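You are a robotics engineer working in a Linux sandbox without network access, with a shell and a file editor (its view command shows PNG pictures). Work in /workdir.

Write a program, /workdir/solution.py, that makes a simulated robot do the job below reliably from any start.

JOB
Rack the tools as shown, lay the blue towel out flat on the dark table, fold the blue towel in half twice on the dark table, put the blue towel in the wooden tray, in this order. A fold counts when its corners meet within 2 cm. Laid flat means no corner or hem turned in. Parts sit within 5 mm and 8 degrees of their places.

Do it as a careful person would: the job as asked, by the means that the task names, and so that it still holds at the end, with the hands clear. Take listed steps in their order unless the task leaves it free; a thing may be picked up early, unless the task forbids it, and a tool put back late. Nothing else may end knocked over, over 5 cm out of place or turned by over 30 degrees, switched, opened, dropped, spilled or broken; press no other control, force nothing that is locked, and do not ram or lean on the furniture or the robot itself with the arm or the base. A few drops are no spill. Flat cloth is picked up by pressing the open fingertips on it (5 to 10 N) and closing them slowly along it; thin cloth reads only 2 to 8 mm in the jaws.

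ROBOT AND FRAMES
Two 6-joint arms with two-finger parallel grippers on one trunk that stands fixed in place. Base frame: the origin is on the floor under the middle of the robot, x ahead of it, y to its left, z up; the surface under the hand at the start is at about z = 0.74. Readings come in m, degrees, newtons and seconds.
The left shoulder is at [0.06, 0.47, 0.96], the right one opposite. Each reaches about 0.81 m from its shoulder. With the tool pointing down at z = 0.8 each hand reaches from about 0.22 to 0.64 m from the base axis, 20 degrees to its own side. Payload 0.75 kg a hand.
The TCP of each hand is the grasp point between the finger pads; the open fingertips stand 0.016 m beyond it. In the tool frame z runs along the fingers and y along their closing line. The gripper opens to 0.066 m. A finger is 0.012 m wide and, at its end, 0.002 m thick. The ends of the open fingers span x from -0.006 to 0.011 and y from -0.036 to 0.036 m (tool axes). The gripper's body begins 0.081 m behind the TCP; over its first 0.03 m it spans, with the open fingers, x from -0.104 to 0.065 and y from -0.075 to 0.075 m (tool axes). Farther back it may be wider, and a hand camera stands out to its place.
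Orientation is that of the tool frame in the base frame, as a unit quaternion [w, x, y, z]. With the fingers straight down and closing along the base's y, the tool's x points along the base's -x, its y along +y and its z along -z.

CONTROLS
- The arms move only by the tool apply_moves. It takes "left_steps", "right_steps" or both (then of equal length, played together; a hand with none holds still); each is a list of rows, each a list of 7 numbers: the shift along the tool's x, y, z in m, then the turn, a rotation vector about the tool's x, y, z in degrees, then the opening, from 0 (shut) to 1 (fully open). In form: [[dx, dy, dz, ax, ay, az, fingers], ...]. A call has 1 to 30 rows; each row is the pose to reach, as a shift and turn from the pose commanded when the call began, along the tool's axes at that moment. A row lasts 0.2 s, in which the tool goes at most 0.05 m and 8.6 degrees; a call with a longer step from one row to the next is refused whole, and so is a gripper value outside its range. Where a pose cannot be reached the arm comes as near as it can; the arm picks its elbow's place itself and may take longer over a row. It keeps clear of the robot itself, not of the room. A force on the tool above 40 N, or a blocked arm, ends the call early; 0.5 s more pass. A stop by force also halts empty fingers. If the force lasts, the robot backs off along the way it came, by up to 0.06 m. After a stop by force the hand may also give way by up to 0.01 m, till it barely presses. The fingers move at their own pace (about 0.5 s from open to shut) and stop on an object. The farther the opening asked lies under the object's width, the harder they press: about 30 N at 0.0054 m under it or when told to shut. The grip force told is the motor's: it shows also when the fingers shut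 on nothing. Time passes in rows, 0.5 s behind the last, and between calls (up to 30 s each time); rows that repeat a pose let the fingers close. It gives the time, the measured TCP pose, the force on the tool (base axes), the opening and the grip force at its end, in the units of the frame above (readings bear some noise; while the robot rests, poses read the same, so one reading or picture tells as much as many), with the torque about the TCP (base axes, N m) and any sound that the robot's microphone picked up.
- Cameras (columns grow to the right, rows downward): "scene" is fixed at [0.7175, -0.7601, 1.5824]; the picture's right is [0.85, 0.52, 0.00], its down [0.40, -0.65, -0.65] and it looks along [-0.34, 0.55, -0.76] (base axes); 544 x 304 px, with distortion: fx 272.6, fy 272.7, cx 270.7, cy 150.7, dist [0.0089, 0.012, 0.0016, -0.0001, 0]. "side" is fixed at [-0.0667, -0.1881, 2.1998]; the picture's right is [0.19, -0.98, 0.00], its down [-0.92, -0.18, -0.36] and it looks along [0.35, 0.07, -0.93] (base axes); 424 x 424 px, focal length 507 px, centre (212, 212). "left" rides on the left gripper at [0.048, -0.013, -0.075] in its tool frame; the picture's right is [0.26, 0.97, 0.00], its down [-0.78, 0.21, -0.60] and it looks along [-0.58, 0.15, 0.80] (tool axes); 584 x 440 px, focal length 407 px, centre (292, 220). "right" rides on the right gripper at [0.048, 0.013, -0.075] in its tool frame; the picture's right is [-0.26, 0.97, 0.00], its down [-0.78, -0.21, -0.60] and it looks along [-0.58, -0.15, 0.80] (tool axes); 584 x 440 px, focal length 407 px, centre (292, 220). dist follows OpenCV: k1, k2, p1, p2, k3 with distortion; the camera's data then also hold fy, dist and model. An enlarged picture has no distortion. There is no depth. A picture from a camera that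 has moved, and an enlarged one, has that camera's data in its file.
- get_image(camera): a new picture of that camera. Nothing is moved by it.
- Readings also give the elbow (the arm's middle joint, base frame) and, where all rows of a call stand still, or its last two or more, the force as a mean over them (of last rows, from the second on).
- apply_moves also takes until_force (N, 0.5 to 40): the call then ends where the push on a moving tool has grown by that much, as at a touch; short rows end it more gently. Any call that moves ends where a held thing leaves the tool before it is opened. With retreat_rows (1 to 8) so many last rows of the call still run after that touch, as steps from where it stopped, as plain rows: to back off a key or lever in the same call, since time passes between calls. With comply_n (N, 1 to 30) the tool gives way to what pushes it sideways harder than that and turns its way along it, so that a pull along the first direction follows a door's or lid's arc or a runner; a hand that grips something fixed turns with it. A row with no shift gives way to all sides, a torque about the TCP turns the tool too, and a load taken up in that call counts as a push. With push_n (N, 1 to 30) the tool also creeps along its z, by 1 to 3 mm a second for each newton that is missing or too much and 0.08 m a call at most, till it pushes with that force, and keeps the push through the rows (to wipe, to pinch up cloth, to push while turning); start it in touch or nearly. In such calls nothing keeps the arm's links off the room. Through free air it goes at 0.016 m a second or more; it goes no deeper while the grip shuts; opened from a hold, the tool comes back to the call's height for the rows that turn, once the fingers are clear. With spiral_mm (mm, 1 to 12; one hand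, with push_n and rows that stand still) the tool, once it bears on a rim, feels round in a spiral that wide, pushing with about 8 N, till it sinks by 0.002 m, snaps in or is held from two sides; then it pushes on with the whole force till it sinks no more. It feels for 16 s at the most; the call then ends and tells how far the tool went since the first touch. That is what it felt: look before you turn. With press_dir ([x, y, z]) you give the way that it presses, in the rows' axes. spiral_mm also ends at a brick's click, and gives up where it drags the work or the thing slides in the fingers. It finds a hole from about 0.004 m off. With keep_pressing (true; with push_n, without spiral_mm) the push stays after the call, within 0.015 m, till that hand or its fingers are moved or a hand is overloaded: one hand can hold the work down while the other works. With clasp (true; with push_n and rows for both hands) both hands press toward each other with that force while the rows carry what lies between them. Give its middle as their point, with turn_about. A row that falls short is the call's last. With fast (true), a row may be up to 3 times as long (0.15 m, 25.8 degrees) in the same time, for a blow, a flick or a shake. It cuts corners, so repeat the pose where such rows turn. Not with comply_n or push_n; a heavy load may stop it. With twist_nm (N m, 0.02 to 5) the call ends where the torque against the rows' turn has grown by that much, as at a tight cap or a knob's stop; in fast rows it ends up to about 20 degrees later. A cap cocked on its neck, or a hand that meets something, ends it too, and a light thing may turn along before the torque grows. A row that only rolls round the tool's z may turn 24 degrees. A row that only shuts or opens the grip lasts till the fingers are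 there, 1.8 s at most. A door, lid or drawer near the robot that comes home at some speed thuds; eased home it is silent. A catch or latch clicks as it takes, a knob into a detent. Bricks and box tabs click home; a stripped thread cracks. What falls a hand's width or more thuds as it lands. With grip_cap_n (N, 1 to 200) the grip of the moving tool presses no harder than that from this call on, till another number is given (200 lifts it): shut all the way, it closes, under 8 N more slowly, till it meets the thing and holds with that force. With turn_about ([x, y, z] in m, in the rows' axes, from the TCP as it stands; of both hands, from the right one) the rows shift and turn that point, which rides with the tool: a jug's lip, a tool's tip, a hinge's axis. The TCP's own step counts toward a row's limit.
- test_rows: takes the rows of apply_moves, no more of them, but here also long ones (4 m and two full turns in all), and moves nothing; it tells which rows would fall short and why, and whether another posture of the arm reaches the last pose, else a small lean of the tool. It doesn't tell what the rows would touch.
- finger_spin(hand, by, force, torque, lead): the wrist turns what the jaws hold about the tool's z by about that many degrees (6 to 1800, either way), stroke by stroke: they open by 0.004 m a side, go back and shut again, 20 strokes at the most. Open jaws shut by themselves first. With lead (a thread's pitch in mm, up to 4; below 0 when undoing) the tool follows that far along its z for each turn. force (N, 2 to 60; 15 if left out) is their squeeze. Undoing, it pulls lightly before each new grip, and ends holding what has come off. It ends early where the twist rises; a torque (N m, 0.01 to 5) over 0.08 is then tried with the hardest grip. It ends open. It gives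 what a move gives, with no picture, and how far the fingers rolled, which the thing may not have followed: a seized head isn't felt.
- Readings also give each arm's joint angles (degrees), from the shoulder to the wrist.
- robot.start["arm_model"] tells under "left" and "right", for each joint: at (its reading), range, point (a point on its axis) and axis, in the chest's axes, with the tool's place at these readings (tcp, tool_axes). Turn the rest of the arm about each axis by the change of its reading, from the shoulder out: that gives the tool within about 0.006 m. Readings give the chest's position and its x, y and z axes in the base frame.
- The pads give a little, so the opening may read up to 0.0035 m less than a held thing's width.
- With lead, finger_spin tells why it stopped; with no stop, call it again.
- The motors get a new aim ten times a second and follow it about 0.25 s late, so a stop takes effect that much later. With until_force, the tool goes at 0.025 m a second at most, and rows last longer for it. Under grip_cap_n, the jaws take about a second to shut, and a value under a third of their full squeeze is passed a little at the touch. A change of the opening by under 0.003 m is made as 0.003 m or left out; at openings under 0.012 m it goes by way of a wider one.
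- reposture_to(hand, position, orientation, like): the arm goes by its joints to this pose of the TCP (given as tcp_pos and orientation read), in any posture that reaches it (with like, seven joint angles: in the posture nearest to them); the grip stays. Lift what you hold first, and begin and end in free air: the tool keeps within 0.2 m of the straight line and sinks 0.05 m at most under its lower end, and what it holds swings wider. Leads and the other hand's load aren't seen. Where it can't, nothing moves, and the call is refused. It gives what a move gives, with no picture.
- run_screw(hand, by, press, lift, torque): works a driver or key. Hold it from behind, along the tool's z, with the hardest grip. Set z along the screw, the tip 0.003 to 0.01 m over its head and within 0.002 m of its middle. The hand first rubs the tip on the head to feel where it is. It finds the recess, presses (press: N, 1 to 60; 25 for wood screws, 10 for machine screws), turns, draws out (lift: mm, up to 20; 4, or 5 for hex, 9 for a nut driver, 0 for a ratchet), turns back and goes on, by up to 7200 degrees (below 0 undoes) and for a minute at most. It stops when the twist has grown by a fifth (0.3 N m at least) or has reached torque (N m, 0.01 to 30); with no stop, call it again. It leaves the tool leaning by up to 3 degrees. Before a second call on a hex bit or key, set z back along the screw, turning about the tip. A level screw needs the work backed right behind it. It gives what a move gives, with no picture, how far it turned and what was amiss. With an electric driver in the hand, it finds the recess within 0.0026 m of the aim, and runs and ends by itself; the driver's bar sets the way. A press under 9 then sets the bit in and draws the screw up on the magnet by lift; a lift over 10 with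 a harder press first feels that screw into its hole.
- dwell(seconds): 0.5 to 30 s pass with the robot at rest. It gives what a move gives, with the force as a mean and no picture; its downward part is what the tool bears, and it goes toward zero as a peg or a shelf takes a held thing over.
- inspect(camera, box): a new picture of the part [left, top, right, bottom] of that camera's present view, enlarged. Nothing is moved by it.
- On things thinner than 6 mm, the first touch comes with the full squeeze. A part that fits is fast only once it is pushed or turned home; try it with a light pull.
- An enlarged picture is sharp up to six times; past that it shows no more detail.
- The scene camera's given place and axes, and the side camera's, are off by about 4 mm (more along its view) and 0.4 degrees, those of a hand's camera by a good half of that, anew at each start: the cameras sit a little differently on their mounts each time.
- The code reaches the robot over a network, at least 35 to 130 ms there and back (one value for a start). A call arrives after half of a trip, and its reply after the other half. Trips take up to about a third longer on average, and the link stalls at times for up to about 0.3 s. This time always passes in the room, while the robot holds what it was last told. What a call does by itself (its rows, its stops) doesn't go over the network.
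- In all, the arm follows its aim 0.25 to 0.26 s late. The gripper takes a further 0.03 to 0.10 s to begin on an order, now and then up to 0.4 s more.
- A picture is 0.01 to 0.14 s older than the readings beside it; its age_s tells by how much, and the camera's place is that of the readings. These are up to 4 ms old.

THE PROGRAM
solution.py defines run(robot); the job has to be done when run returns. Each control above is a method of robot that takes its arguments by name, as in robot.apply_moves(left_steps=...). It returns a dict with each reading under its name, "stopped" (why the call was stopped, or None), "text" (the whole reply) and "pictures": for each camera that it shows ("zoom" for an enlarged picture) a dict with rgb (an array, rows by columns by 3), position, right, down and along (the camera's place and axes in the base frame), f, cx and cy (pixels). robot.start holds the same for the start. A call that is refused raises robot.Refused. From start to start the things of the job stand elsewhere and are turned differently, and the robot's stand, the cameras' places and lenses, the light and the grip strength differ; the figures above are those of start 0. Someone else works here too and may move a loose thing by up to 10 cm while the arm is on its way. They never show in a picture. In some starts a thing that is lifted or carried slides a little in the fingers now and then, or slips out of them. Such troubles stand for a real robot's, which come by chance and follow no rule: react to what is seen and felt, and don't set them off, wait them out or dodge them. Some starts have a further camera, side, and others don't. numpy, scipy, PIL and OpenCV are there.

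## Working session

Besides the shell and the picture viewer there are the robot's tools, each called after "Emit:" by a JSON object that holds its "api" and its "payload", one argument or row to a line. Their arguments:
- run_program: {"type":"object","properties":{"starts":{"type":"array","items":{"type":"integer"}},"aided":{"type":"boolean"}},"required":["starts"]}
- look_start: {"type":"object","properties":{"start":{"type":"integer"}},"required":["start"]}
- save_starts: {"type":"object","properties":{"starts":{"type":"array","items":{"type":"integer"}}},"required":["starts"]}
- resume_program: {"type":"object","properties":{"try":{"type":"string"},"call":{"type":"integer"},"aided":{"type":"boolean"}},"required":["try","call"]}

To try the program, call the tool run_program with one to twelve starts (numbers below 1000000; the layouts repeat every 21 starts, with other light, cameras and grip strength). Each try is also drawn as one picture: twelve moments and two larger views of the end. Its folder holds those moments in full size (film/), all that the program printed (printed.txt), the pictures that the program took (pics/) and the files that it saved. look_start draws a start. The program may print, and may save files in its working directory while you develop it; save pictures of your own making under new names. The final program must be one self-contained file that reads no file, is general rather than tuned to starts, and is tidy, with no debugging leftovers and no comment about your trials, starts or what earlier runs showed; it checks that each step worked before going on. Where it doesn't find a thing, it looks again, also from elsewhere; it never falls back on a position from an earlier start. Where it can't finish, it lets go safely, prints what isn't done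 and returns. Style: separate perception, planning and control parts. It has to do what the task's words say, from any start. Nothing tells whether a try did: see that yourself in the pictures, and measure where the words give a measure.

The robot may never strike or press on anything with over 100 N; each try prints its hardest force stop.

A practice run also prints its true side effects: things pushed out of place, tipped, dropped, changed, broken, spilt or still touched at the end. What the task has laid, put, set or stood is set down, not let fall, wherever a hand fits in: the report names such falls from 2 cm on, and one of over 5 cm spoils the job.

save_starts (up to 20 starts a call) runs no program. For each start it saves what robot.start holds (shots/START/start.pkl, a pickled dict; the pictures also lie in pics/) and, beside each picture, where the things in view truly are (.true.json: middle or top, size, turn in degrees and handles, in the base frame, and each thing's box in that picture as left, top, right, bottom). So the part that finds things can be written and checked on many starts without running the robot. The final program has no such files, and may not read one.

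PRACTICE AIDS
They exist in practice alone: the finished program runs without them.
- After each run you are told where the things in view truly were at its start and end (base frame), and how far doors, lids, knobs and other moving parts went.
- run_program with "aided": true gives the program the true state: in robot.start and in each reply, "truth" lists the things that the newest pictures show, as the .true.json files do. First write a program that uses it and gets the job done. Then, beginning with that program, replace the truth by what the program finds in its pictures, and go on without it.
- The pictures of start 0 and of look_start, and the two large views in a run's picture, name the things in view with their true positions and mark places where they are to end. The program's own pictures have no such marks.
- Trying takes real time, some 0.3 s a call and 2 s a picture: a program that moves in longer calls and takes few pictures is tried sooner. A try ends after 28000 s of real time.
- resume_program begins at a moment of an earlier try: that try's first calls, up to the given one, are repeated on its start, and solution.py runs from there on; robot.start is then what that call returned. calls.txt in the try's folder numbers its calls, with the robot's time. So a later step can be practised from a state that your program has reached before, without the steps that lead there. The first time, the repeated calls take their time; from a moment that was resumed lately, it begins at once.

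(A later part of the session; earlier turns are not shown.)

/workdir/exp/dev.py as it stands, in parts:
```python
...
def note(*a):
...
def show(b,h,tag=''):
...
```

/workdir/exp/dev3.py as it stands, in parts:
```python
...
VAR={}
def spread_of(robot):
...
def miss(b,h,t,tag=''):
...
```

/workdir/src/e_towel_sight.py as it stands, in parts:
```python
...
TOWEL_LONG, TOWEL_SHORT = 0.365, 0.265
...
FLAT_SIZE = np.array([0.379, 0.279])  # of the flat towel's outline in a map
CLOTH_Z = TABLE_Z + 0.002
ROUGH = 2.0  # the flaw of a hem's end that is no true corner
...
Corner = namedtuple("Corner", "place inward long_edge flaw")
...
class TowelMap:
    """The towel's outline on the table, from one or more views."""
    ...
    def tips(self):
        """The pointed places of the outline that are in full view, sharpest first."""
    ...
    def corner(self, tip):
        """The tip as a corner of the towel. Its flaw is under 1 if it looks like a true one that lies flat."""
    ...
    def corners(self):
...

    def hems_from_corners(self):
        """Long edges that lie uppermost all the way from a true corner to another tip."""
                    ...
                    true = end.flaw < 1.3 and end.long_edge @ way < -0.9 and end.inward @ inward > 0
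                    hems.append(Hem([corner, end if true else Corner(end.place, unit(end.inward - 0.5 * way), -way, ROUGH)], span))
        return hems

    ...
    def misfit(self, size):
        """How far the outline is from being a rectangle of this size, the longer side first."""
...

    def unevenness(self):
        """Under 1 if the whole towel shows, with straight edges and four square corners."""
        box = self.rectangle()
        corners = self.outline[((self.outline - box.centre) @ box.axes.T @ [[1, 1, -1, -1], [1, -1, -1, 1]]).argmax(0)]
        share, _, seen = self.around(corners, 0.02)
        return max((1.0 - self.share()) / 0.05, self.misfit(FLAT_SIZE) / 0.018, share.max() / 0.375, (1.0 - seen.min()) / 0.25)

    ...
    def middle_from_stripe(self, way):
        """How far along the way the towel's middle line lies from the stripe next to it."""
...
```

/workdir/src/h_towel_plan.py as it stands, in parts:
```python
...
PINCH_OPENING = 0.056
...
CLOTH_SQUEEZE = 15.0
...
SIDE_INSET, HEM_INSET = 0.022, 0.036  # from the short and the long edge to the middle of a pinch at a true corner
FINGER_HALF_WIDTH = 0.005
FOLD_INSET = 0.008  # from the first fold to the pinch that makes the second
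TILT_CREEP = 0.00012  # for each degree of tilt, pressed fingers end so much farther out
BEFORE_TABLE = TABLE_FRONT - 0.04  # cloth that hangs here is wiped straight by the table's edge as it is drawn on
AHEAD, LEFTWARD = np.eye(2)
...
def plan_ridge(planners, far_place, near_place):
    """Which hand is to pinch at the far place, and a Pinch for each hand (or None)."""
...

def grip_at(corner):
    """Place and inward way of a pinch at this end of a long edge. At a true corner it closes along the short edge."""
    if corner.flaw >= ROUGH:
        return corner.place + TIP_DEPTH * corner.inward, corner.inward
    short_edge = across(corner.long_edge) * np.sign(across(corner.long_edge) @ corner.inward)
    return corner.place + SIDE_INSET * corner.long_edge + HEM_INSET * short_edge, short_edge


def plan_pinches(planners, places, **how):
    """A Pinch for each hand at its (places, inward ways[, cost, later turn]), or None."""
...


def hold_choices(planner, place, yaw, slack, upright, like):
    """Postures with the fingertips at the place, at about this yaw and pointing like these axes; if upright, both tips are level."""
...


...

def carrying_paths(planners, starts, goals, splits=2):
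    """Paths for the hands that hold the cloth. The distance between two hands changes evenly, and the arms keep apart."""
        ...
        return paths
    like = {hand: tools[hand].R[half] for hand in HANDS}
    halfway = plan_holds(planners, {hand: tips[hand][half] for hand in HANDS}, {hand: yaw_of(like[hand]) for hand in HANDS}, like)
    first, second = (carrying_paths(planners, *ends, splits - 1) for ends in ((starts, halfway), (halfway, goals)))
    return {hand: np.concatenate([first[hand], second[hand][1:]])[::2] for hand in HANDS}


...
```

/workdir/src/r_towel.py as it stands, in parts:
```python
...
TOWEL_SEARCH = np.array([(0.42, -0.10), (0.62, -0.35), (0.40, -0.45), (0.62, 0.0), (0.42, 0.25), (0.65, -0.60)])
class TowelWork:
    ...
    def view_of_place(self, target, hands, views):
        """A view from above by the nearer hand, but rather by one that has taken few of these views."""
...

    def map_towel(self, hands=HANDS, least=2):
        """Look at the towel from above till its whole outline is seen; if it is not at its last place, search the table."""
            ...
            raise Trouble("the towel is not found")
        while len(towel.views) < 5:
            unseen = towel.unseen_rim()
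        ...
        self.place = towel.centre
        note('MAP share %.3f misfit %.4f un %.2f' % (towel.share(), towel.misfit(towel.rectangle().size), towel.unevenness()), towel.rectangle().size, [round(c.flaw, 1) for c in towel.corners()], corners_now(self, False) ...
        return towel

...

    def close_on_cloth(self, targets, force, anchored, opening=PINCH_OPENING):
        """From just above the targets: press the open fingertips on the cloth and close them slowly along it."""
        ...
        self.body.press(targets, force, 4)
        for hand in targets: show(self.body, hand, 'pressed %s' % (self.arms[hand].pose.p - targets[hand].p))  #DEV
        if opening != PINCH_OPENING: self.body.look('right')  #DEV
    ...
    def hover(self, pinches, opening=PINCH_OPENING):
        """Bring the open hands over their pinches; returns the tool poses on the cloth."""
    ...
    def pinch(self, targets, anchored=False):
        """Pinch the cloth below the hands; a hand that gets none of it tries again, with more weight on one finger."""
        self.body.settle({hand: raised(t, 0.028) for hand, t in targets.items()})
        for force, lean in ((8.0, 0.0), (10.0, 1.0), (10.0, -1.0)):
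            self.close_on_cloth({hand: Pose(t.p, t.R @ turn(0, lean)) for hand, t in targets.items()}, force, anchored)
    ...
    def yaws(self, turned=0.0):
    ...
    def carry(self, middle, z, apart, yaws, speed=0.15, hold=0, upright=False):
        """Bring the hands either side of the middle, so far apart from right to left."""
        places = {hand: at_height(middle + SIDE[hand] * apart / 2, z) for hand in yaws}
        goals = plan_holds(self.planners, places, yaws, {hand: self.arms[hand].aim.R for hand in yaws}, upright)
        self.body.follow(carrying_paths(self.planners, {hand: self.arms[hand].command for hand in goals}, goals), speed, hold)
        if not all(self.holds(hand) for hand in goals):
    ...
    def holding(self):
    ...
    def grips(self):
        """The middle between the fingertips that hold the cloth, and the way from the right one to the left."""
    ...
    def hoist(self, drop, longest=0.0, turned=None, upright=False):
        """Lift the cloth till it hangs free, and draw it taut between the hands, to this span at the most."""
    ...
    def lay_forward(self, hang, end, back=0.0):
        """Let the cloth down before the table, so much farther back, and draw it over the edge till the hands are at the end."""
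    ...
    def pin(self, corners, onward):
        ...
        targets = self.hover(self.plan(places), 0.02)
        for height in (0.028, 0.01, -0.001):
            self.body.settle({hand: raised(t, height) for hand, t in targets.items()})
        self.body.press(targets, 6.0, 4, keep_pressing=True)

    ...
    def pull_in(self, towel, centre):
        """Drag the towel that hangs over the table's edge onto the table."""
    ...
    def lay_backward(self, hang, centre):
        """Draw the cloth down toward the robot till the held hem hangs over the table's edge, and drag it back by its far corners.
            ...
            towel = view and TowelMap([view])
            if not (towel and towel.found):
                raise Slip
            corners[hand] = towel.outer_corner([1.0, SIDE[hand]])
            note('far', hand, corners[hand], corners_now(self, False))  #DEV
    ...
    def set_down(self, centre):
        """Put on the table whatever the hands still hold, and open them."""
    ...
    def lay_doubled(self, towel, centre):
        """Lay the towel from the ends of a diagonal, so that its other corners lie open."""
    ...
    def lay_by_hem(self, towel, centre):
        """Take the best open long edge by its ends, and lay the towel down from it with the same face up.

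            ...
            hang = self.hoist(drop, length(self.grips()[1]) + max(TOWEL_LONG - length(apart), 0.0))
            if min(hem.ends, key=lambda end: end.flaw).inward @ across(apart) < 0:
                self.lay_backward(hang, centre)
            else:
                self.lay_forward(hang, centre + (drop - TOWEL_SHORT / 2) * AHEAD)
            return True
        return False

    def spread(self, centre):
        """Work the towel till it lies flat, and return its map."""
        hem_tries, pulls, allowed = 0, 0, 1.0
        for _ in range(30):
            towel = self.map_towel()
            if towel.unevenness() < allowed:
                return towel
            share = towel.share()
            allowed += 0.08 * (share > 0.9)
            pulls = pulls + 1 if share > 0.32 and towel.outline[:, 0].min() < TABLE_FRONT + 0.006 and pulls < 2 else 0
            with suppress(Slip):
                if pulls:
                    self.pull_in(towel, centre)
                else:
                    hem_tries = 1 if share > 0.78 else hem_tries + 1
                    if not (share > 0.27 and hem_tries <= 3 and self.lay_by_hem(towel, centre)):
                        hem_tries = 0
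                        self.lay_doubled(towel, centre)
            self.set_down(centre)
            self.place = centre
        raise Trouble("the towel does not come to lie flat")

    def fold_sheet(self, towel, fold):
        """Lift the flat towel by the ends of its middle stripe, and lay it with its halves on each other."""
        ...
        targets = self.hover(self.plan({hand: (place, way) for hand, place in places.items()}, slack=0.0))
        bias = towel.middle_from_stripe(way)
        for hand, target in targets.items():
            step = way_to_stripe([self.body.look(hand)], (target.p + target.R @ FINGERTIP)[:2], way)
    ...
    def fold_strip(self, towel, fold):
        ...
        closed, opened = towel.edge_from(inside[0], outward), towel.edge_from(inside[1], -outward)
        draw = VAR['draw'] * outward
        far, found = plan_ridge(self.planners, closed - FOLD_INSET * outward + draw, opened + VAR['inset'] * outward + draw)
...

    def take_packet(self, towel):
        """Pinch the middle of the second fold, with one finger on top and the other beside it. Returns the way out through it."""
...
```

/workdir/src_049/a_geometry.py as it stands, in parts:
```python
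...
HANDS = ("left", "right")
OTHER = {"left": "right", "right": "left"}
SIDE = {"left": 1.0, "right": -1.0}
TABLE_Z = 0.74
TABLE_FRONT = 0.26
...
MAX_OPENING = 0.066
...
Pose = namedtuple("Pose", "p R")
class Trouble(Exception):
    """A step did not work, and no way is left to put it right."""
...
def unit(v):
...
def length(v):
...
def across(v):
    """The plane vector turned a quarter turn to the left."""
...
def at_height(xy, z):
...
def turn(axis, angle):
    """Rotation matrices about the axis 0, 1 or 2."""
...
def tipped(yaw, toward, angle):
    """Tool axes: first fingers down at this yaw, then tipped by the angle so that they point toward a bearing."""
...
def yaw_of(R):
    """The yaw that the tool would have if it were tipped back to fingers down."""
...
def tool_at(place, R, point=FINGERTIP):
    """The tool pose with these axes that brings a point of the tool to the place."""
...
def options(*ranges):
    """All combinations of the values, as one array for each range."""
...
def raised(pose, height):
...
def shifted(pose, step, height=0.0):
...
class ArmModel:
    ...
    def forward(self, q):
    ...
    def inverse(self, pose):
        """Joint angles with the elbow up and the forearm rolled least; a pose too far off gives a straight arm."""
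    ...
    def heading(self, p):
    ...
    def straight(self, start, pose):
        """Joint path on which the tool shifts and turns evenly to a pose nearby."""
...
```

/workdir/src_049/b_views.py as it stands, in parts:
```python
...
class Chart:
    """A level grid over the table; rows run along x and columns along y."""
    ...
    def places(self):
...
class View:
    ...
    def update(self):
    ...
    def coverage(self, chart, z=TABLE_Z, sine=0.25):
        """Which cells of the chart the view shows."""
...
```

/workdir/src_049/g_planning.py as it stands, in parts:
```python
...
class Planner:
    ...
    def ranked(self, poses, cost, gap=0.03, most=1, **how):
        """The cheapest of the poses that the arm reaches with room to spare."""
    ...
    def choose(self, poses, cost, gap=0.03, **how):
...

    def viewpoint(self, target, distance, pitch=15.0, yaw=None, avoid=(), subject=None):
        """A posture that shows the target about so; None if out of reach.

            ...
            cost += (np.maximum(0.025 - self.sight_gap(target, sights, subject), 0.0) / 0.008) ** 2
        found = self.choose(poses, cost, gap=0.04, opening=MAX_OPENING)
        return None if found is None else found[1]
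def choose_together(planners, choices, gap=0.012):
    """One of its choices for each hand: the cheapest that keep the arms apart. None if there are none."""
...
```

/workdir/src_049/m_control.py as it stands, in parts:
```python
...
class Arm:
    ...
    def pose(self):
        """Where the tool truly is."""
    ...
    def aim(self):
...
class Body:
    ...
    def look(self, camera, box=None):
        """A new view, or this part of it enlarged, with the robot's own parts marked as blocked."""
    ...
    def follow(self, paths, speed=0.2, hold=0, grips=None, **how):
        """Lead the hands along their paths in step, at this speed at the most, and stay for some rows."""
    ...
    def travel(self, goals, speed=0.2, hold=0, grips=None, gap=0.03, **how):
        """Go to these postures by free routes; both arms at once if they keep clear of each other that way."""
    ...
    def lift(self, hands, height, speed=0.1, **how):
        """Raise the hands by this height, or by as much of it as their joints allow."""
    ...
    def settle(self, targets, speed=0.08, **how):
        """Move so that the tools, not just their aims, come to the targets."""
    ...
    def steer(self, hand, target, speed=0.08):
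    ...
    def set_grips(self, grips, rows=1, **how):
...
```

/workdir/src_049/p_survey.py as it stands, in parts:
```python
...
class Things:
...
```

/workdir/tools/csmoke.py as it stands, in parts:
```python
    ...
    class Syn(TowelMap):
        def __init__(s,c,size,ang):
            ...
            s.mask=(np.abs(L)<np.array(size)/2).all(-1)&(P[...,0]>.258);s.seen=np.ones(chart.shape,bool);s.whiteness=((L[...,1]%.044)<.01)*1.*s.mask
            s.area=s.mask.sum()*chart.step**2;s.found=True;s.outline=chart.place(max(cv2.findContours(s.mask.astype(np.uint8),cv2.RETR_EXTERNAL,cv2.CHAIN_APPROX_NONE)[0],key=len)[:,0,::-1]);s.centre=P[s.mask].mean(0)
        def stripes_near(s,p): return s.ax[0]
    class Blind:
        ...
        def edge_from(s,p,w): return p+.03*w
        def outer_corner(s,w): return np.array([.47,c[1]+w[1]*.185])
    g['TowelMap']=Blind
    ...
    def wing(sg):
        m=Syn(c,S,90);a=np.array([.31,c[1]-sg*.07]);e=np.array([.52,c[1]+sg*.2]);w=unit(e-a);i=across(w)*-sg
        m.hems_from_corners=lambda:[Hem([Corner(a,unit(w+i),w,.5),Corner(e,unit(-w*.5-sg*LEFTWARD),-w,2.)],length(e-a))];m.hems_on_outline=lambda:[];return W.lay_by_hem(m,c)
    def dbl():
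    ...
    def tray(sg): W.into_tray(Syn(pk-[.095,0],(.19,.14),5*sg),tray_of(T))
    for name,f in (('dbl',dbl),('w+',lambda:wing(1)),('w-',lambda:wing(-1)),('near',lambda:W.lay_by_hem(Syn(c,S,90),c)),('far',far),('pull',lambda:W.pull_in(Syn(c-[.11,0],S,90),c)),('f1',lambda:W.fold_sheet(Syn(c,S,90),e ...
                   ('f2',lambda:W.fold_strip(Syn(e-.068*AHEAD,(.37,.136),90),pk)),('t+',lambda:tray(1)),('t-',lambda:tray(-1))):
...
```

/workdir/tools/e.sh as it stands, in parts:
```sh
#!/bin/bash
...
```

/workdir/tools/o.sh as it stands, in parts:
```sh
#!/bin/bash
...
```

```bash
cd /workdir; for s in 77 98; do W=130 X="dipped|down|stripe|stretch|hems" tools/o.sh 050_start$s | sed -E 's/ 74[0-9]\]/]/g; s/misfit //; s/share //' | cut -c1-170|head -16; done
```

```text
== 050_start77
[8 18s] spot [.415 .085]
[12 24s] MAP .220 .052 un 15.60 [.224 .152] [3.3 1.4 1.9 2.5 2.1] [630 -317] [729 -297] [647 -232 798] [505 -258]
~ R 1.5/13 [29 65s] tip [.426 .089 ] [.589  -.808] [.975 -.219] .560 .307 [464 -10] [435 90] [538 -13] [648 -140 763] open .35
~ R 2.5/15 [49 118s] tip [.431  .109] [.512 -.858] [.928 -.371] 1.540 .318 [486 -173] [647 -163 753] [427 61] [457 110] open .39
~ R 3.4/14 [69 165s] tip [.355 .019] [.997 -.071] [.530 -.847] 2.220 .316 [367 -74] [354 17] [598 -94 775] [629 -120 757] open .42
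~ L 6.9/14 [101 223s] MAP .250 .079 un 14.99 [.339 .137] [2.4 .4 1.7 1.4 1.7] [415 137] [495 205] [544 -108] [525 -34] open 
~ R 1.5/13 [117 256s] tip [.41 .09] [.674  -.738] [.991 .127 ] 2.302 .318 [371 -44] [451 58] [645 -128 761] [613 -89 755] open .39
~ R 4.3/14 [139 304s] tip [.470 .120] [.554 -.832] [.984 .174] 3.391 .303 [588 -54 757] [658 -112 755] [387 30] [489 75] open .39
~ R 2.2/14 [159 352s] tip [.372 .054] [.968 -.248] [.549  -.835] .311 .322 [378 56] [440 87] [547 -140 755] [595 -117 767] open .37
~ L 2.9/14 [191 416s] MAP .466 .087 un 1.67 [.342 .219] [.2 1.2 2.6 3.5] [487 257] [329 178] [551 -10] [504 -24] open .4
~ L 4.3/15 R 8.3/15 [211 451s] time cap
== 050_start98
[8 18s] spot [.415 .085]
[12 24s] MAP .220 .053 un 15.60 [.223 .152] [3.3 1.4 2.1 2.3 1.7] [630 -317] [729 -297] [647 -232 798] [505 -258]
~ R 2.7/14 [32 75s] tip [.356 -.012] [.994 .103] [.744 -.667] 1.549 .300 [426 19] [396 -46] [556 -22] [628 -143] open .31
~ R 11.4/10 [55 131s] tip [.372 .040] [.882 -.470] [.093 -.995] 2.529 .313 [465 -107] [654 -112 756] [425 75] [386 44 768] open .31
~ R 3.4/14 [76 181s] tip [.389 .018] [.757 -.653 ] [.972 .232] 1.334 .284 [457 65] [426 -35] [581 -159] [642 -132] open .26
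~ R 14.1/10 [96 229s] tip [.395 .027] [.772 -.634] [.089 -.996 ] 2.941 .287 [562 -63 751] [657 -123 788] [554 -20] [396 34 758] open .32
~ L 3.8/12 [127 293s] MAP .278 .075 un 14.45 [.344 .146] [2.0 .9 3.0 2.2 3.0] [513 14] [530 -98] [450 65] [519 234] open
~ R 2.7/20 [146 341s] tip [.443 .12 ] [-.094 -.995] [-.518 -.855 ] 3.584 .316 [485 110] [368 -9] [631 -147 785] [489 -8 760] open .27
~ R 1.9/14 [167 390s] tip [.329 -.003] [.998 .048] [.789 .614] 1.129 .331 [709 -55] [475 74] [338 -2] [587 -38] open .43
~ R 3.0/14 [188 440s] tip [.391 .150] [.697 -.716] [.891 -.454] 2.642 .379 [395 146 751] [384 6] [642 -131 751] [483 -22 761] open .31
[194 452s] time cap
```

```bash
cd /workdir/tools; rm -f ../view/a.png; cat sh.py | head -20; python3 - <<'EOF'
from lib import *
for r in ('050_start77','050_start98'):
    L,M,V=allviews(r);print(r,[c for c in V if c<100])
EOF
ls ../runs/050_start77/film | head -14 | tr '\n' ' '; sed -n 18,34p ../runs/050_start77/calls.txt | cut -c1-110
```

```text
import sys
from lib import *
# usage: sh.py cols scale run:calls,... ...
cols=int(sys.argv[1]);sc=float(sys.argv[2]);ims=[];lab=[]
for a in sys.argv[3:]:
    run,calls=a.split(':');L,M,V=allviews(run,('left','right','scene','side'));S=[]
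    for c in calls.split(','):
        if '-' in c: a,b=c.split('-');S+=range(int(a),int(b or 9999)+1)
        else: S.append(int(c))
    for c in S:
        if c not in V: continue
        v=V[c];im=v.rgb.copy();t=tr(v,'blue towel');hand=v.cam in HANDS
        im=up(im) if hand else im[:,:,::-1].copy()
        if t and not os.environ.get('NOT'):
            for k,p in enumerate(t['own_corners']):
                q,d=v.project(np.array(p))
                if d<=0.01: continue
                q=np.array(v.size)-1-q if hand else q;q=tuple(int(x) for x in q);cv2.circle(im,q,4,(0,0,255),1);cv2.putText(im,str(k),(q[0]+5,q[1]),0,.5,(0,0,255),1)
        ims.append(im);lab.append(f"{run.split('start')[1]}:{c} {v.cam}")
mont(ims,'/workdir/view/a.png',cols,sc,lab)
050_start77 [10, 12, 20, 29, 40, 49, 60, 69, 76, 99]
050_start98 [10, 12, 21, 30, 32, 44, 53, 55, 67, 76, 87, 96]
00_0s.png 01_24s.png 02_48s.png 03_86s.png 04_115s.png 05_148s.png 06_190s.png 07_220s.png 08_276s.png 09_389s.png 10_420s.png 11_451s.png 18 35.1 s apply_moves
19 38.1 s apply_moves
20 38.1 s get_image
21 41.5 s apply_moves
22 46.1 s apply_moves
23 47.9 s apply_moves
24 50.0 s apply_moves
25 55.4 s apply_moves
26 60.8 s apply_moves
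27 61.9 s apply_moves
28 64.7 s apply_moves
29 64.7 s get_image
30 70.4 s apply_moves
31 72.3 s apply_moves
32 74.7 s apply_moves
33 75.5 s reposture_to
34 80.9 s apply_moves
```

```bash
cd /workdir/tools; rm -f ../view/a.png; python3 sh.py 3 .62 050_start77:29,49,69 050_start98:32,55,76 2>&1 | tail -3
```

```text
(no output)
```

View /workdir/view/a.png

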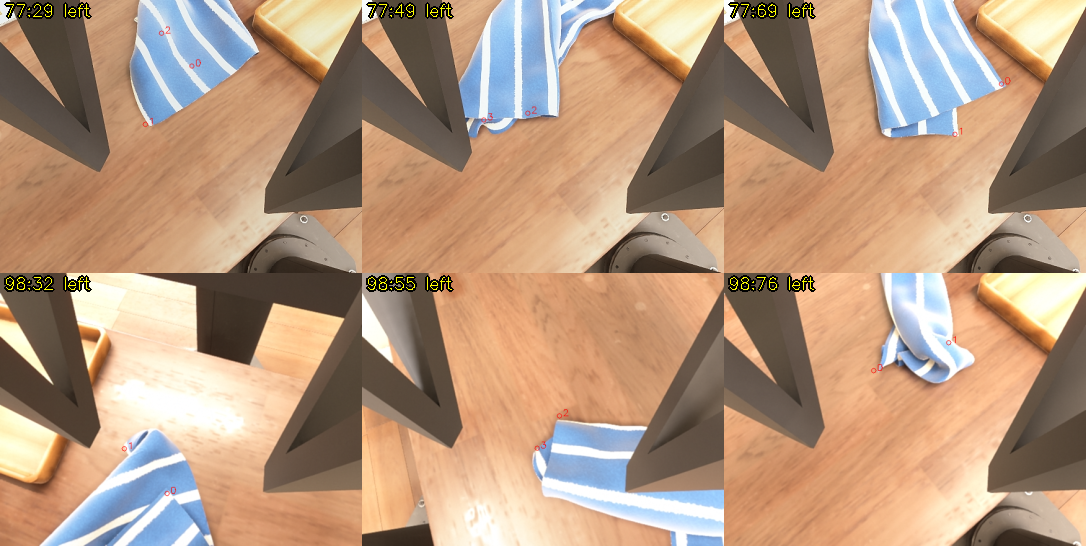

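```bash
cd /workdir/tools; cat > dbg.py <<'EOF'
from lib import *
import pickle
for run,rng in (('050_start77',range(20,28)),('050_start77',range(40,48)),('050_start68',range(13,22))):
    f=open(f'/workdir/runs/{run}/log.stream','rb');L=[]
    try:
        while True: L.append(pickle.load(f))
    except EOFError: pass
    for c in rng:
        n,k,r=L[c];w,x,y,z=r['right_orientation'];R=Rotation.from_quat([x,y,z,w]).as_matrix()
        print(run[-2:],c,n[:5],'%.1f'%r['t'],(np.array(r['right_tcp_pos'])*1e3).round().astype(int),R[:,2].round(1),round(yaw_of(R)),np.array(r['right_joint angles']).round().astype(int)[[0,1,3,4,5,6]])
EOF
python3 dbg.py 2>&1 | tail -26
```

```text
Traceback (most recent call last):
  File "/workdir/tools/dbg.py", line 9, in <module>
    n,k,r=L[c];w,x,y,z=r['right_orientation'];R=Rotation.from_quat([x,y,z,w]).as_matrix()
                       ~^^^^^^^^^^^^^^^^^^^^^
KeyError: 'right_orientation'
```

```bash
cd /workdir/tools; sed -i "s/n,k,r=L\[c\];w/n,k,r=L[c]\n        if n!='apply_moves': continue\n        w/" dbg.py; python3 dbg.py 2>&1 | tail -26
```

```text
77 21 apply 41.5 [ 542 -253 1203] [ 0.6  0.2 -0.8] 96 [ 25  17  47  -3  81 -71]
77 22 apply 46.1 [ 201  192 1198] [ 0.5  0.8 -0.3] -126 [  86   32   44  -45   41 -132]
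77 23 apply 47.9 [ 197  197 1054] [ 0.5  0.8 -0.4] -124 [  86   34   66  -63   29 -107]
77 24 apply 50.0 [ 361   74 1036] [ 0.6  0.5 -0.7] -125 [  68   26   70  -32   43 -151]
77 25 apply 55.4 [488 -28 923] [ 0.5  0.4 -0.8] 55 [ 49  32  78 -17  32   5]
77 26 apply 60.8 [ 606 -126  786] [ 0.5  0.3 -0.8] -124 [ 32  51  71  -2  21 158]
77 27 apply 61.9 [ 620 -135  763] [ 0.5  0.3 -0.8] -124 [ 31  55  68   1  20 155]
77 41 apply 93.1 [ 404   -1 1194] [ 0.6  0.4 -0.7] 39 [ 61  23  45 -24  70  22]
77 42 apply 98.8 [ 198  193 1186] [ 0.5  0.8 -0.3] -126 [  86   33   45  -46   42 -130]
77 43 apply 100.6 [ 194  196 1043] [ 0.5  0.8 -0.4] -125 [  86   34   67  -63   29 -106]
77 44 apply 102.8 [ 359   69 1027] [ 0.6  0.5 -0.7] -125 [  68   26   72  -32   42 -151]
77 45 apply 108.2 [485 -32 913] [ 0.5  0.4 -0.8] 56 [ 49  32  79 -18  32   5]
77 46 apply 113.6 [ 603 -131  778] [ 0.5  0.3 -0.8] -124 [ 32  51  72  -3  21 159]
77 47 apply 114.8 [ 615 -137  766] [ 0.5  0.3 -0.8] -124 [ 31  54  69   0  21 155]
68 13 apply 23.9 [ 579 -372 1194] [ 0.6  0.1 -0.8] -36 [12 17 48 -2 80 47]
68 14 apply 28.6 [ 199  178 1194] [ 0.5  0.8 -0.3] 50 [ 86  28  51 -47  40  56]
68 15 apply 30.4 [ 195  184 1052] [ 0.5  0.8 -0.4] 51 [ 86  31  71 -65  29  80]
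68 16 apply 32.8 [ 387    6 1036] [ 0.5  0.7 -0.6] 50 [56 14 92 -4 21  8]
68 17 apply 36.1 [ 616 -216  776] [ 0.3  0.6 -0.8] 50 [ 15  52  72  50  39 -69]
68 18 apply 37.2 [ 627 -221  757] [ 0.3  0.6 -0.8] 50 [ 14  56  68  50  40 -70]
68 19 apply 40.2 [ 628 -221  757] [ 0.3  0.6 -0.8] 50 [ 14  56  68  50  40 -70]
68 21 apply 44.1 [ 628 -221  757] [ 0.3  0.6 -0.8] 50 [ 14  56  68  50  40 -70]
```

```bash
cd /workdir; python3 - <<'EOF'
import re,glob,numpy as np
for f in sorted(glob.glob('runs/050_*/o.txt')):
    for l in open(f):
        m=re.search(r'\[(\d+) .*MAP share (\S+) misfit (\S+) un (\S+) (\[.*?\]) (\[.*?\]) (.*) open (\S+)',l)
        if m and float(m[2])>.88:
            c=np.array([[int(x) for x in p.split()] for p in re.findall(r'\[(.*?)\]',m[7])]);e=np.linalg.norm(c-np.roll(c,-1,0),axis=1)
            print(f[14:16],m[1],m[2],m[3],m[4],re.sub(r'np.float64|[(), ]+',' ',m[6]).replace('  ',''),(e-[271,370,271,370]).round().astype(int),c[:,2].max()-741,m[8])
EOF
```

```text
14 200 0.974 0.0166 1.00 [0.3 0.3 0.8 1.8 1.9 ] [-16 -16   1  -1] 0 0.99
14 217 0.972 0.0164 1.04 [0.9 0.3 0.3 1.6 1.9 ] [-17 -12   1   0] 0 1.0
25 145 0.977 0.0135 1.02 [0.6 0.3 1.3 1.1 ] [-6  1 -4 -6] 8 0.99
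25 166 0.975 0.0178 0.99 [0.2 0.3 1.0 2.0 3.2 2.2 ] [-4  2 -3 -1] 8 0.97
26 160 0.985 0.0099 1.05 [0.1 0.3 1.0 ] [-2  1  2  5] 4 1.0
26 214 0.886 0.0312 2.28 [0.4 0.3 0.6 3.3 ] [  2  -5 -62   6] 4 0.91
26 234 0.893 0.0328 2.15 [0.4 1.1 1.3 0.4 ] [  4  -2 -64   4] 4 0.91
39 178 0.959 0.0151 1.04 [0.5 0.5 0.3 1.0 ] [-2 -3  2  0] 12 0.98
39 199 0.964 0.0129 0.87 [0.6 0.5 0.5 0.3 ] [ 2  3  0 -4] 15 0.99
47 179 0.962 0.0204 1.13 [0.4 0.3 0.4 ] [  0 -32   3   5] 3 1.0
47 208 0.905 0.0308 1.91 [0.5 0.3 1.0 1.2 15.1 ] [ -5   5 -25 -23] 3 0.92
47 232 0.897 0.0297 2.06 [0.4 0.3 0.4 0.6 ] [  3   5 -23 -38] 3 0.91
56 109 0.969 0.0106 0.93 [0.3 0.3 0.4 0.5 ] [ 0  0  0 -3] 2 0.97
89 160 0.928 0.0371 2.06 [1.0 0.5 0.8 0.6 ] [  1 -37  -7  -4] 3 0.95
89 179 0.928 0.0309 1.71 [0.7 0.2 0.6 0.7 ] [  1 -33  -6  -4] 3 0.94
89 234 0.985 0.0101 0.81 [0.7 0.6 0.3 0.3 ] [-2  5  0 -5] 4 1.0
```

```bash
cd /workdir; for s in 56 14 39; do W=150 X="stripe|MAP|miss|variant" tools/o.sh 050_start$s | sed -E "s/ 74[0-9]\]/]/g; s/open [.0-9]+//; s/\[[0-9]+ [0-9]+s\] //g; s/'//g" | awk '/FOLD1/{f=1} f||/==/' | cut -c1-130 | sed -E 's/D01 ([0-9]+) D23 ([0-9]+) D03 ([0-9]+) D12 ([0-9]+) max/\1 \2 \3 \4 m/'; done
```

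```text
== 050_start56
FOLD1 7 13 371 373 m 378
edge L [.427 .087] [.289 .088] [-.005 -0. ] [0 33]
~ L 3.1/32 gathered [314 264] [316 260] [321 -91] [311 -85]  5 12 349 351 m 355
tent [313 261] [315 257] [322 -84] [313 -77]  5 12 338 341 m 345
gathered .005 14.8 [.377 .089] [.103 -.004] [294 240] [310 251] [316 -75] [300 -56]  20 25 296 326 m 326
dipped [221 -79 685] [209 -53 669] [219 -56 668] [224 -76 690] 
down [305 -86] [289 -61] [290 -61] [313 -82]  [[453. 54.] [451. -49.]]
FOLD2 30 31 9 7 m 33
edge [.485 -.003] [-.006 -.000]
~ R 11.5/8 gathered [327 -103] [296 -73] [297 -74] [321 -93]  44 31 12 7 m 44
tray [278 -93 840] [415 -6] [488 -31] [325 -98 779]  188 180 77 77 m 239
tray [279 -112 803] [417 -7] [488 -31] [330 -98]  184 172 81 75 m 233
tray [330 -195 793] [417 -9] [504 -55] [319 -102 754]  212 191 101 98 m 229
tray [330 -214] [423 -22] [510 -62] [318 -99 758]  213 196 116 96 m 236
tray [329 -215] [429 -62] [492 -94] [318 -120 756]  183 177 96 71 m 203
tray [322 -236] [427 -94] [473 -93] [317 -136]  177 162 100 46 m 208
TRAY 177 163 100 47 m 209
== 050_start14
FOLD1 19 2 371 364 m 372
edge L [.424 .082] [.283 .081] [-.001 -0. ] [0 33]
~ L 2.6/16 gathered [320 255 756] [336 245 751] [322 -100] [320 -98]  20 3 353 345 m 355
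tent [319 258 756] [334 248 751] [326 -96] [326 -94]  19 3 352 344 m 354
gathered .010 12.9 [.364 .086] [.111 -.000] [292 236 756] [309 230 751] [326 -95] [322 -86]  19 10 324 326 m 333
dipped [215 -69 685] [210 59 646] [247 96 641] [243 -43 717] 
down [306 -81] [269 53 754] [255 104] [328 -44]  [[453. 56.] [451. -58.]]
FOLD2 141 169 46 57 m 196
edge [.475 .004] [-.003 -.000]
~ R 2.9/16 gathered [309 -88] [266 49 754] [253 103] [335 -47]  144 171 49 57 m 199
tray [364 -97 793] [390 -5] [471 9] [345 -88 794]  108 168 21 82 m 168
tray [371 -105 762] [386 -8] [473 4] [344 -99 772]  100 167 29 88 m 167
tray [349 -105 765] [381 -30] [483 -30] [342 -153 751]  85 187 50 102 m 187
tray [346 -94 764] [387 -31] [487 -32 752] [342 -173]  79 202 81 101 m 202
tray [351 -115 772] [394 -78] [499 -55] [339 -173]  65 199 64 108 m 199
tray [352 -133 759] [386 -98] [506 -76] [339 -182]  51 198 52 122 m 198
TRAY 50 199 53 124 m 199
== 050_start39
FOLD1 6 6 369 375 m 375
edge R [.427 -.045] [.287 -.046 ] [-.006 0. ] [33 3]
~ R 2.6/22 gathered [325 125] [325 132] [330 -232] [336 -231]  7 6 356 364 m 364
tent [324 126] [325 133] [330 -231] [335 -230]  7 5 356 364 m 364
gathered .004 15.2 [.369 -.046] [-.107 -.002] [311 116] [310 122] [319 -220] [325 -220]  6 6 336 342 m 34
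dipped [229 -40 665] [228 -43 659] [213 -45 659] [210 -44 664] 
down [296 -26] [286 -30] [286 -31] [285 -33]  [[448. -37.] [450. -140.]]
FOLD2 11 2 16 3 m 16
edge [.464 -.081] [0. 0.]
~ R 12.9/13 gathered [300 -26] [289 -31] [289 -32] [287 -34]  13 3 16 1 m 16
tray [473 -210 811] [457 -213 800] [463 -204 802] [466 -194 807]  20 12 18 11 m 22
tray [470 -219 773] [455 -222 762] [460 -212 764] [464 -203 769]  19 11 18 11 m 22
tray [473 -255 772] [461 -234 769] [465 -235 771] [466 -236 773]  24 2 20 5 m 24
tray [477 -275] [462 -259 750] [467 -261 751] [468 -262 753]  22 2 17 5 m 22
tray [477 -275] [462 -259] [467 -261 751] [468 -262 752]  22 2 17 6 m 22
tray [472 -280] [456 -265 750] [461 -266 751] [462 -267 753]  22 2 17 5 m 22
TRAY 21 2 17 5 m 21
```

```bash
cd /workdir; cp -r src src_050; tools/e.sh <<'EOF'
P='src/g_planning.py'
sub(P,'avoid=(), subject=None):\n        """A posture that shows','avoid=(), subject=None, other=None):\n        """A posture that shows')
sub(P,'self.choose(poses, cost, gap=0.04, opening=MAX_OPENING)','self.choose(poses, cost, gap=0.04, opening=MAX_OPENING, other=other)')

P='src/e_towel_sight.py'
between(P,'    def unevenness(','    def outer_corner(','''    def unevenness(self):
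        """Under 1 if the whole towel shows, with straight edges and four square corners."""
        return max((1.0 - self.share()) / 0.045, self.misfit(FLAT_SIZE) / 0.0155)

''')
sub(P,'''end if true else Corner(end.place, unit(end.inward - 0.5 * way), -way, ROUGH)], span))''','''end if true else self.rough_end(end.place, way, inward)], span))''')
sub(P,'''    def hems_from_corners(self):''','''    def rough_end(self, tip, way, inward):
        """A corner that stands for this crumpled tip, where a long edge ends that runs this way with the cloth inward of it."""
        along, depth = np.array([way, inward]) @ (self.outline - tip).T
        beside = depth[(np.abs(along + 0.022) < 0.006) & (np.abs(depth) < 0.05)]
        return Corner(tip + inward * (beside.min() - 0.004 if len(beside) else 0.0), unit(inward - way), -way, ROUGH)

    def hems_from_corners(self):''')

P='src/h_towel_plan.py'
between(P,'def grip_at(','def plan_pinches(','''def grip_at(corner):
    """Place and inward way of a pinch at this end of a long edge. It closes along the short edge, so that this hangs straight."""
    short_edge = across(corner.long_edge) * np.sign(across(corner.long_edge) @ corner.inward)
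    return corner.place + SIDE_INSET * corner.long_edge + HEM_INSET * short_edge, short_edge


''')
between(P,'def hold_choices(','def carrying_paths(','''def hold_choices(planner, place, yaw, like, slack, upright, roll):
    """Postures with the fingertips at the place, at about this yaw and much like the posture given.

    If upright, both tips are level. The wrist rolls no farther than so much, since a full turn would twist the cloth.
    """
    axes = planner.model.forward(like).R
    pointing = turn(2, upright * (yaw - yaw_of(axes))) @ axes[:, 2]
    off, toward, angle = options(np.linspace(-slack, slack, 7), (0.0, 180.0) if upright else np.arange(-80.0, 81.0, 20.0), np.arange(0.0, 100.0, 6.0))
    poses = tool_at(place, tipped(yaw + off, toward + (yaw + off if upright else planner.model.heading(place)), angle))
    cost = np.abs(off) / 15 + angle / 40 + length(poses.R[:, :, 2] - pointing) * 2.0
    cost[np.abs(planner.model.inverse(poses)[:, 5] - like[5]) > roll] = np.inf
    return planner.ranked(poses, cost, gap=0.005, most=60, touch_table=True, other=False)


def plan_holds(planners, places, yaws, like, upright=False):
    """Postures in which the hands hold the cloth at these places, much like the postures given."""
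    for gap, *how in ((0.024, 10.0, upright, 220.0), (0.016, 10.0, False, 220.0), (0.012, 60.0, False, 220.0), (0.012, 60.0, False, 360.0)):
        found = choose_together(planners, {hand: hold_choices(planners[hand], places[hand], yaw, like[hand], *how) for hand, yaw in yaws.items()}, gap)
        if found is not None:
            return {hand: choice.posture for hand, choice in found.items()}
    note("no hold", places, yaws)  #DEV
    raise Trouble("the arms cannot hold the towel there")


''')
sub(P,'''    like = {hand: tools[hand].R[half] for hand in HANDS}
    halfway = plan_holds(planners, {hand: tips[hand][half] for hand in HANDS}, {hand: yaw_of(like[hand]) for hand in HANDS}, like)
''','''    halfway = plan_holds(planners, {hand: tips[hand][half] for hand in HANDS}, {hand: yaw_of(tools[hand].R[half]) for hand in HANDS},
                         {hand: paths[hand][half] for hand in HANDS})
''')
sub(P,'''FOLD_INSET = 0.008  # from the first fold to the pinch that makes the second
''','''FOLD_INSET, OPEN_INSET = 0.008, 0.018  # from the strip's closed and its open edge to the pinches that make the second fold
RIDGE_DRAW = 0.010  # so far the pinch at the closed edge is drawn outward, which raises the ridge at the open one
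TOP_SHORTER = (0.0035, 0.002)  # each fold lies so far from the middle, toward the half that comes to lie on top
''')

P='src/r_towel.py'
sub(P,'{hand: self.arms[hand].aim.R for hand in yaws}, upright)\n        self.body.follow(carrying_paths(self.planners, {hand: self.arms[hand].command for hand in goals}, goals), speed, hold)',
      'starts, upright)\n        self.body.follow(carrying_paths(self.planners, starts, goals), speed, hold)')
sub(P,'''        places = {hand: at_height(middle + SIDE[hand] * apart / 2, z) for hand in yaws}
''','''        places = {hand: at_height(middle + SIDE[hand] * apart / 2, z) for hand in yaws}
        starts = {hand: self.arms[hand].command for hand in yaws}
''')
between(P,'    def map_towel(','        while len(towel.views) < 5:','''    def views_round(self, place, hands):
        """Views of the table either side of this place, by both hands at once; else one view by the nearer hand."""
        goals = {}
        for hand in hands:
            spot = at_height(place + [0.03, 0.105 * SIDE[hand]], TABLE_Z)
            if length((spot - self.body.models[hand].shoulder)[:2]) < 0.68:
                goal = self.planners[hand].viewpoint(spot, 0.42, 10.0, 0.0, other=goals.get(OTHER[hand], False))
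                goals.update({} if goal is None else {hand: goal})
        if len(goals) < 2:
            return list(filter(None, [self.view_of_place(place, hands, [])]))
        self.body.travel(goals, hold=2, grips=dict.fromkeys(goals, MAX_OPENING))
        return [self.body.look(hand) for hand in goals]

    def map_towel(self, hands=HANDS, least=2):
        """Look at the towel from above till its whole outline is seen; if it is not at its last place, search the table."""
        for place in [self.place, *TOWEL_SEARCH]:
            towel = TowelMap(self.views_round(place, hands))
            if towel.found:
                break
        else:
            raise Trouble("the towel is not found")
''')
sub(P,"note('MAP share %.3f","note('MAP', len(towel.views), 'share %.3f")
sub(P,'''            if not (towel and towel.found):
                raise Slip
''','''            if not (towel and towel.found and towel.outline[:, 0].max() > TABLE_FRONT + 0.12):
                raise Slip
''')
sub(P,'''            if min(hem.ends, key=lambda end: end.flaw).inward @ across(apart) < 0:
                self.lay_backward(hang, centre)
            else:
                self.lay_forward(hang, centre + (drop - TOWEL_SHORT / 2) * AHEAD)
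''','''            self.lay_backward(hang, centre)
''')
sub(P,'and lay the towel down from it with the same face up.','and lay the towel down from it.')
between(P,'    def spread(','    def fold_sheet(','''    def spread(self, centre):
        """Work the towel till it lies flat, and return its map."""
        best, stalls, pulls, allowed = 0.0, 0, 0, 1.0
        for _ in range(30):
            towel = self.map_towel()
            if towel.unevenness() < allowed:
                return towel
            share = towel.share()
            allowed += 0.05 * (share > 0.94)
            pulls = pulls + 1 if share > 0.32 and towel.outline[:, 0].min() < TABLE_FRONT + 0.003 and not pulls else 0
            with suppress(Slip):
                if pulls:
                    self.pull_in(towel, centre)
                else:
                    best, stalls = max(best, share), 0 if share > min(best + 0.03, 0.92) else stalls + 1
                    if not (share > 0.27 and stalls < 2 and self.lay_by_hem(towel, centre)):
                        best, stalls = 0.0, 0
                        self.lay_doubled(towel, centre)
            self.set_down(centre)
            self.place = centre
        raise Trouble("the towel does not come to lie flat")

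''')
sub(P,'''        bias = towel.middle_from_stripe(way)
''','''        bias = towel.middle_from_stripe(way) - TOP_SHORTER[0] * np.sign(way[0])
''')
between(P,'        draw = VAR','    def take_packet(','''        draw = RIDGE_DRAW * outward
        far, found = plan_ridge(self.planners, closed - FOLD_INSET * outward + draw, opened + OPEN_INSET * outward + draw)
        targets, near = self.hover(found), OTHER[far]
        step = TowelMap([self.body.look(far)], CLOTH_Z + 0.002).edge_from(inside[0], outward) - closed
        note('edge', far, closed, opened, step, [round(np.degrees(np.arccos(-t.R[2, 2]))) for t in targets.values()], [round(yaw_of(t.R)) for t in targets.values()])  #DEV
        aside = TOP_SHORTER[1] * SIDE[far] * across(outward)
        targets = {far: shifted(targets[far], aside + step * (length(step) < 0.008)), near: shifted(targets[near], aside)}
        self.body.settle({far: shifted(targets[far], -draw, 0.035), near: raised(targets[near], 0.028)})
        self.touch_down({near: targets[near]}, 6.0)
        surface = Pose(at_height(targets[near].p, self.arms[near].pose.p[2]), targets[near].R)
        note('surface', (surface.p - targets[near].p)[2])  #DEV
        self.body.lift([near], 0.03)
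        self.pinch({far: shifted(targets[far], -draw)})
        note('gathered', corners(self.body.robot), spread_of(self.body.robot))  #DEV
        self.body.steer(far, raised(targets[far], VAR['tent']), 0.04)
        self.body.steer(near, raised(surface, 0.02))
        self.body.look(near)  #DEV
        note('tent', corners(self.body.robot), spread_of(self.body.robot))  #DEV
        self.body.steer(near, raised(surface, VAR['over']))
        miss(self.body, near, raised(surface, VAR['over']))  #DEV
        self.body.set_grips({near: 0.0}, 6, grip_cap_n=CLOTH_SQUEEZE)
        self.body.look(near)  #DEV
        note('gathered', self.arms[near].width, self.arms[near].squeeze, self.grips(), corners(self.body.robot), spread_of(self.body.robot))  #DEV
        if len(self.holding()) < 2:
            raise Slip
        self.lay_forward(self.hoist((TOWEL_LONG - PINCH_OPENING) / 2, upright=True), fold - PINCH_OPENING / 2 * AHEAD)

''')
between(P,'    def close_on_cloth(','        for hand in targets: show(','''    def touch_down(self, targets, force, **how):
        """From just above the targets, press the fingertips on the cloth."""
        for height in (0.01, -0.001):
            self.body.settle({hand: raised(t, height) for hand, t in targets.items()})
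        self.body.press(targets, force, 4, **how)

    def close_on_cloth(self, targets, force, anchored, opening=PINCH_OPENING):
        """From just above the targets: press the open fingertips on the cloth and close them slowly along it."""
        self.touch_down(targets, force)
''')
sub(P,'''        for height in (0.028, 0.01, -0.001):
            self.body.settle({hand: raised(t, height) for hand, t in targets.items()})
        self.body.press(targets, 6.0, 4, keep_pressing=True)''','''        self.body.settle({hand: raised(t, 0.028) for hand, t in targets.items()})
        self.touch_down(targets, 6.0, keep_pressing=True)''')
sub('tools/csmoke.py',"    for name,f in (('dbl',dbl),","    def cover():\n        vs=W.views_round(c,HANDS);ch=Chart(c-[.15,.2],c+[.15,.2],.004);out.append('cover %.3f'%np.max([v.coverage(ch,.742,.5)>0 for v in vs],0).mean())\n    for name,f in (('map',cover),('dbl',dbl),")
sub('tools/csmoke.py',"found=True\n","found=True;outline=np.array([[.47,0]])\n")
sub('tools/csmoke.py',"Corner(e,unit(-w*.5-sg*LEFTWARD),-w,2.)","Corner(e,unit(i-w),-w,2.)")
EOF
tools/build.sh exp/cl9.py; cd tools; python3 csmoke.py 2>&1 | sed 's/ gap /\//g; s/crowd [.0-9]* \[[^]]*\]//' | cut -c1-190 | head -24
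```

```text
0 [ 0.415 -0.09 ]  cover 0.926 map 5/51 dbl 67/142 w+ 5/1000 FALSE w- 57/73 near 58/75 far 57/107 pull 16/126 f1 30/68 f2 47/-3 t+ 34/271 t- 32/284 []
1 [ 0.415 -0.055]  cover 0.905 map 5/47 dbl 67/107 w+ 5/1000 FALSE w- 57/56 near 58/67 far 57/93 pull 16/113 f1 30/70 f2 46/-3 t+ 34/271 t- 32/284 []
2 [ 0.415 -0.09 ]  cover 0.927 map 5/51 dbl 67/162 w+ 3/1000 FALSE w- 57/73 near 58/75 far 58/115 pull 16/126 f1 30/68 f2 47/-3 t+ 34/271 t- 32/284 []
3 [0.415 0.055]  cover 0.886 map 6/48 dbl 67/108 w+ 62/58 w- 3/1000 FALSE near 55/76 far 57/92 pull 16/125 f1 30/68 f2 46/-3 t+ 34/250 t- 32/260 []
4 [0.415 0.06 ]  cover 0.887 map 5/48 dbl 67/108 w+ 62/58 w- 3/1000 FALSE near 55/76 far 58/94 pull 16/125 f1 30/68 f2 46/-3 t+ 35/255 t- 32/251 []
5 [ 0.415 -0.03 ]  cover 0.884 map 5/40 dbl 67/107 w+ 5/1000 FALSE w- 57/57 near 58/76 far 57/93 pull 15/125 f1 30/68 f2 46/-3 t+ 34/271 t- 32/284 []
6 [0.415 0.05 ]  cover 0.906 map 5/47 dbl 67/125 w+ 62/58 w- 3/1000 FALSE near 55/77 far 57/94 pull 16/127 f1 30/70 f2 46/-3 t+ 34/267 t- 32/264 []
7 [ 0.405 -0.055]  cover 0.903 map 6/47 dbl 67/107 w+ 5/1000 FALSE w- 56/57 near 57/78 far 56/80 pull 16/127 f1 29/70 f2 46/-3 t+ 34/271 t- 32/284 []
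8 [0.415 0.015]  cover 0.881 map 5/44 dbl 67/130 w+ 62/41 w- 61/85 near 58/76 far 57/75 pull 15/125 f1 30/69 f2 44/8 t+ 34/271 t- 32/284 []
9 [ 0.415 -0.115]  cover 0.944 map 5/69 dbl 67/119 w+ 5/1000 FALSE w- 58/134 near 58/80 far 57/105 pull 16/128 f1 30/74 f2 45/4 t+ 34/271 t- 32/284 []
10 [0.415 0.005]  cover 0.882 map 5/45 dbl 67/107 w+ 62/55 w- 60/43 near 58/77 far 57/80 pull 15/126 f1 29/70 f2 45/6 t+ 34/271 t- 32/284 []
11 [ 0.415 -0.11 ]  cover 0.944 map 5/68 dbl 67/170 w+ 3/1000 FALSE w- 58/134 near 58/75 far 58/126 pull 16/127 f1 30/67 f2 47/-3 t+ 34/271 t- 32/284 []
12 [ 0.41 -0.02]  cover 0.904 map 5/46 dbl 67/107 w+ 62/75 w- 59/48 near 57/76 far 56/77 pull 15/125 f1 29/69 f2 44/4 t+ 34/271 t- 32/284 []
13 [ 0.405 -0.115]  cover 0.936 map 5/55 dbl 67/119 w+ 5/1000 FALSE w- 57/134 near 58/77 far 60/134 pull 16/127 f1 30/69 f2 45/4 t+ 34/271 t- 32/284 []
14 [0.405 0.105]  cover 0.944 map 5/67 dbl 67/98 w+ 61/60 w- 3/1000 FALSE near 55/75 far 57/108 pull 16/126 f1 30/68 f2 47/-3 t+ 35/246 t- 32/247 []
15 [0.415 0.005]  cover 0.884 map 5/45 dbl 67/100 w+ 62/55 w- 60/43 near 58/77 far 57/80 pull 15/126 f1 29/70 f2 45/6 t+ 34/268 t- 32/279 []
16 [ 0.415 -0.095]  cover 0.923 map 5/51 dbl 67/119 w+ 5/1000 FALSE w- 57/73 near 58/75 far 57/115 pull 16/126 f1 30/68 f2 46/-3 t+ 34/271 t- 32/284 []
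17 [ 0.415 -0.005]  cover 0.858 map 5/45 dbl 67/107 w+ 63/43 w- 60/55 near 58/76 far 57/78 pull 15/125 f1 29/69 f2 45/6 t+ 34/271 t- 32/284 []
18 [ 0.415 -0.01 ]  cover 0.857 map 5/46 dbl 67/130 w+ 63/85 w- 60/43 near 58/77 far 57/77 pull 15/126 f1 29/70 f2 44/7 t+ 34/271 t- 32/284 []
19 [ 0.415 -0.075]  cover 0.894 map 5/42 dbl 67/139 w+ 5/1000 FALSE w- 57/58 near 58/76 far 57/108 pull 16/125 f1 30/68 f2 46/-3 t+ 34/271 t- 32/284 []
20 [0.415 0.01 ]  cover 0.882 map 5/45 dbl 67/106 w+ 62/43 w- 60/33 near 58/76 far 57/75 pull 15/125 f1 29/69 f2 44/8 t+ 34/271 t- 32/284 []
```

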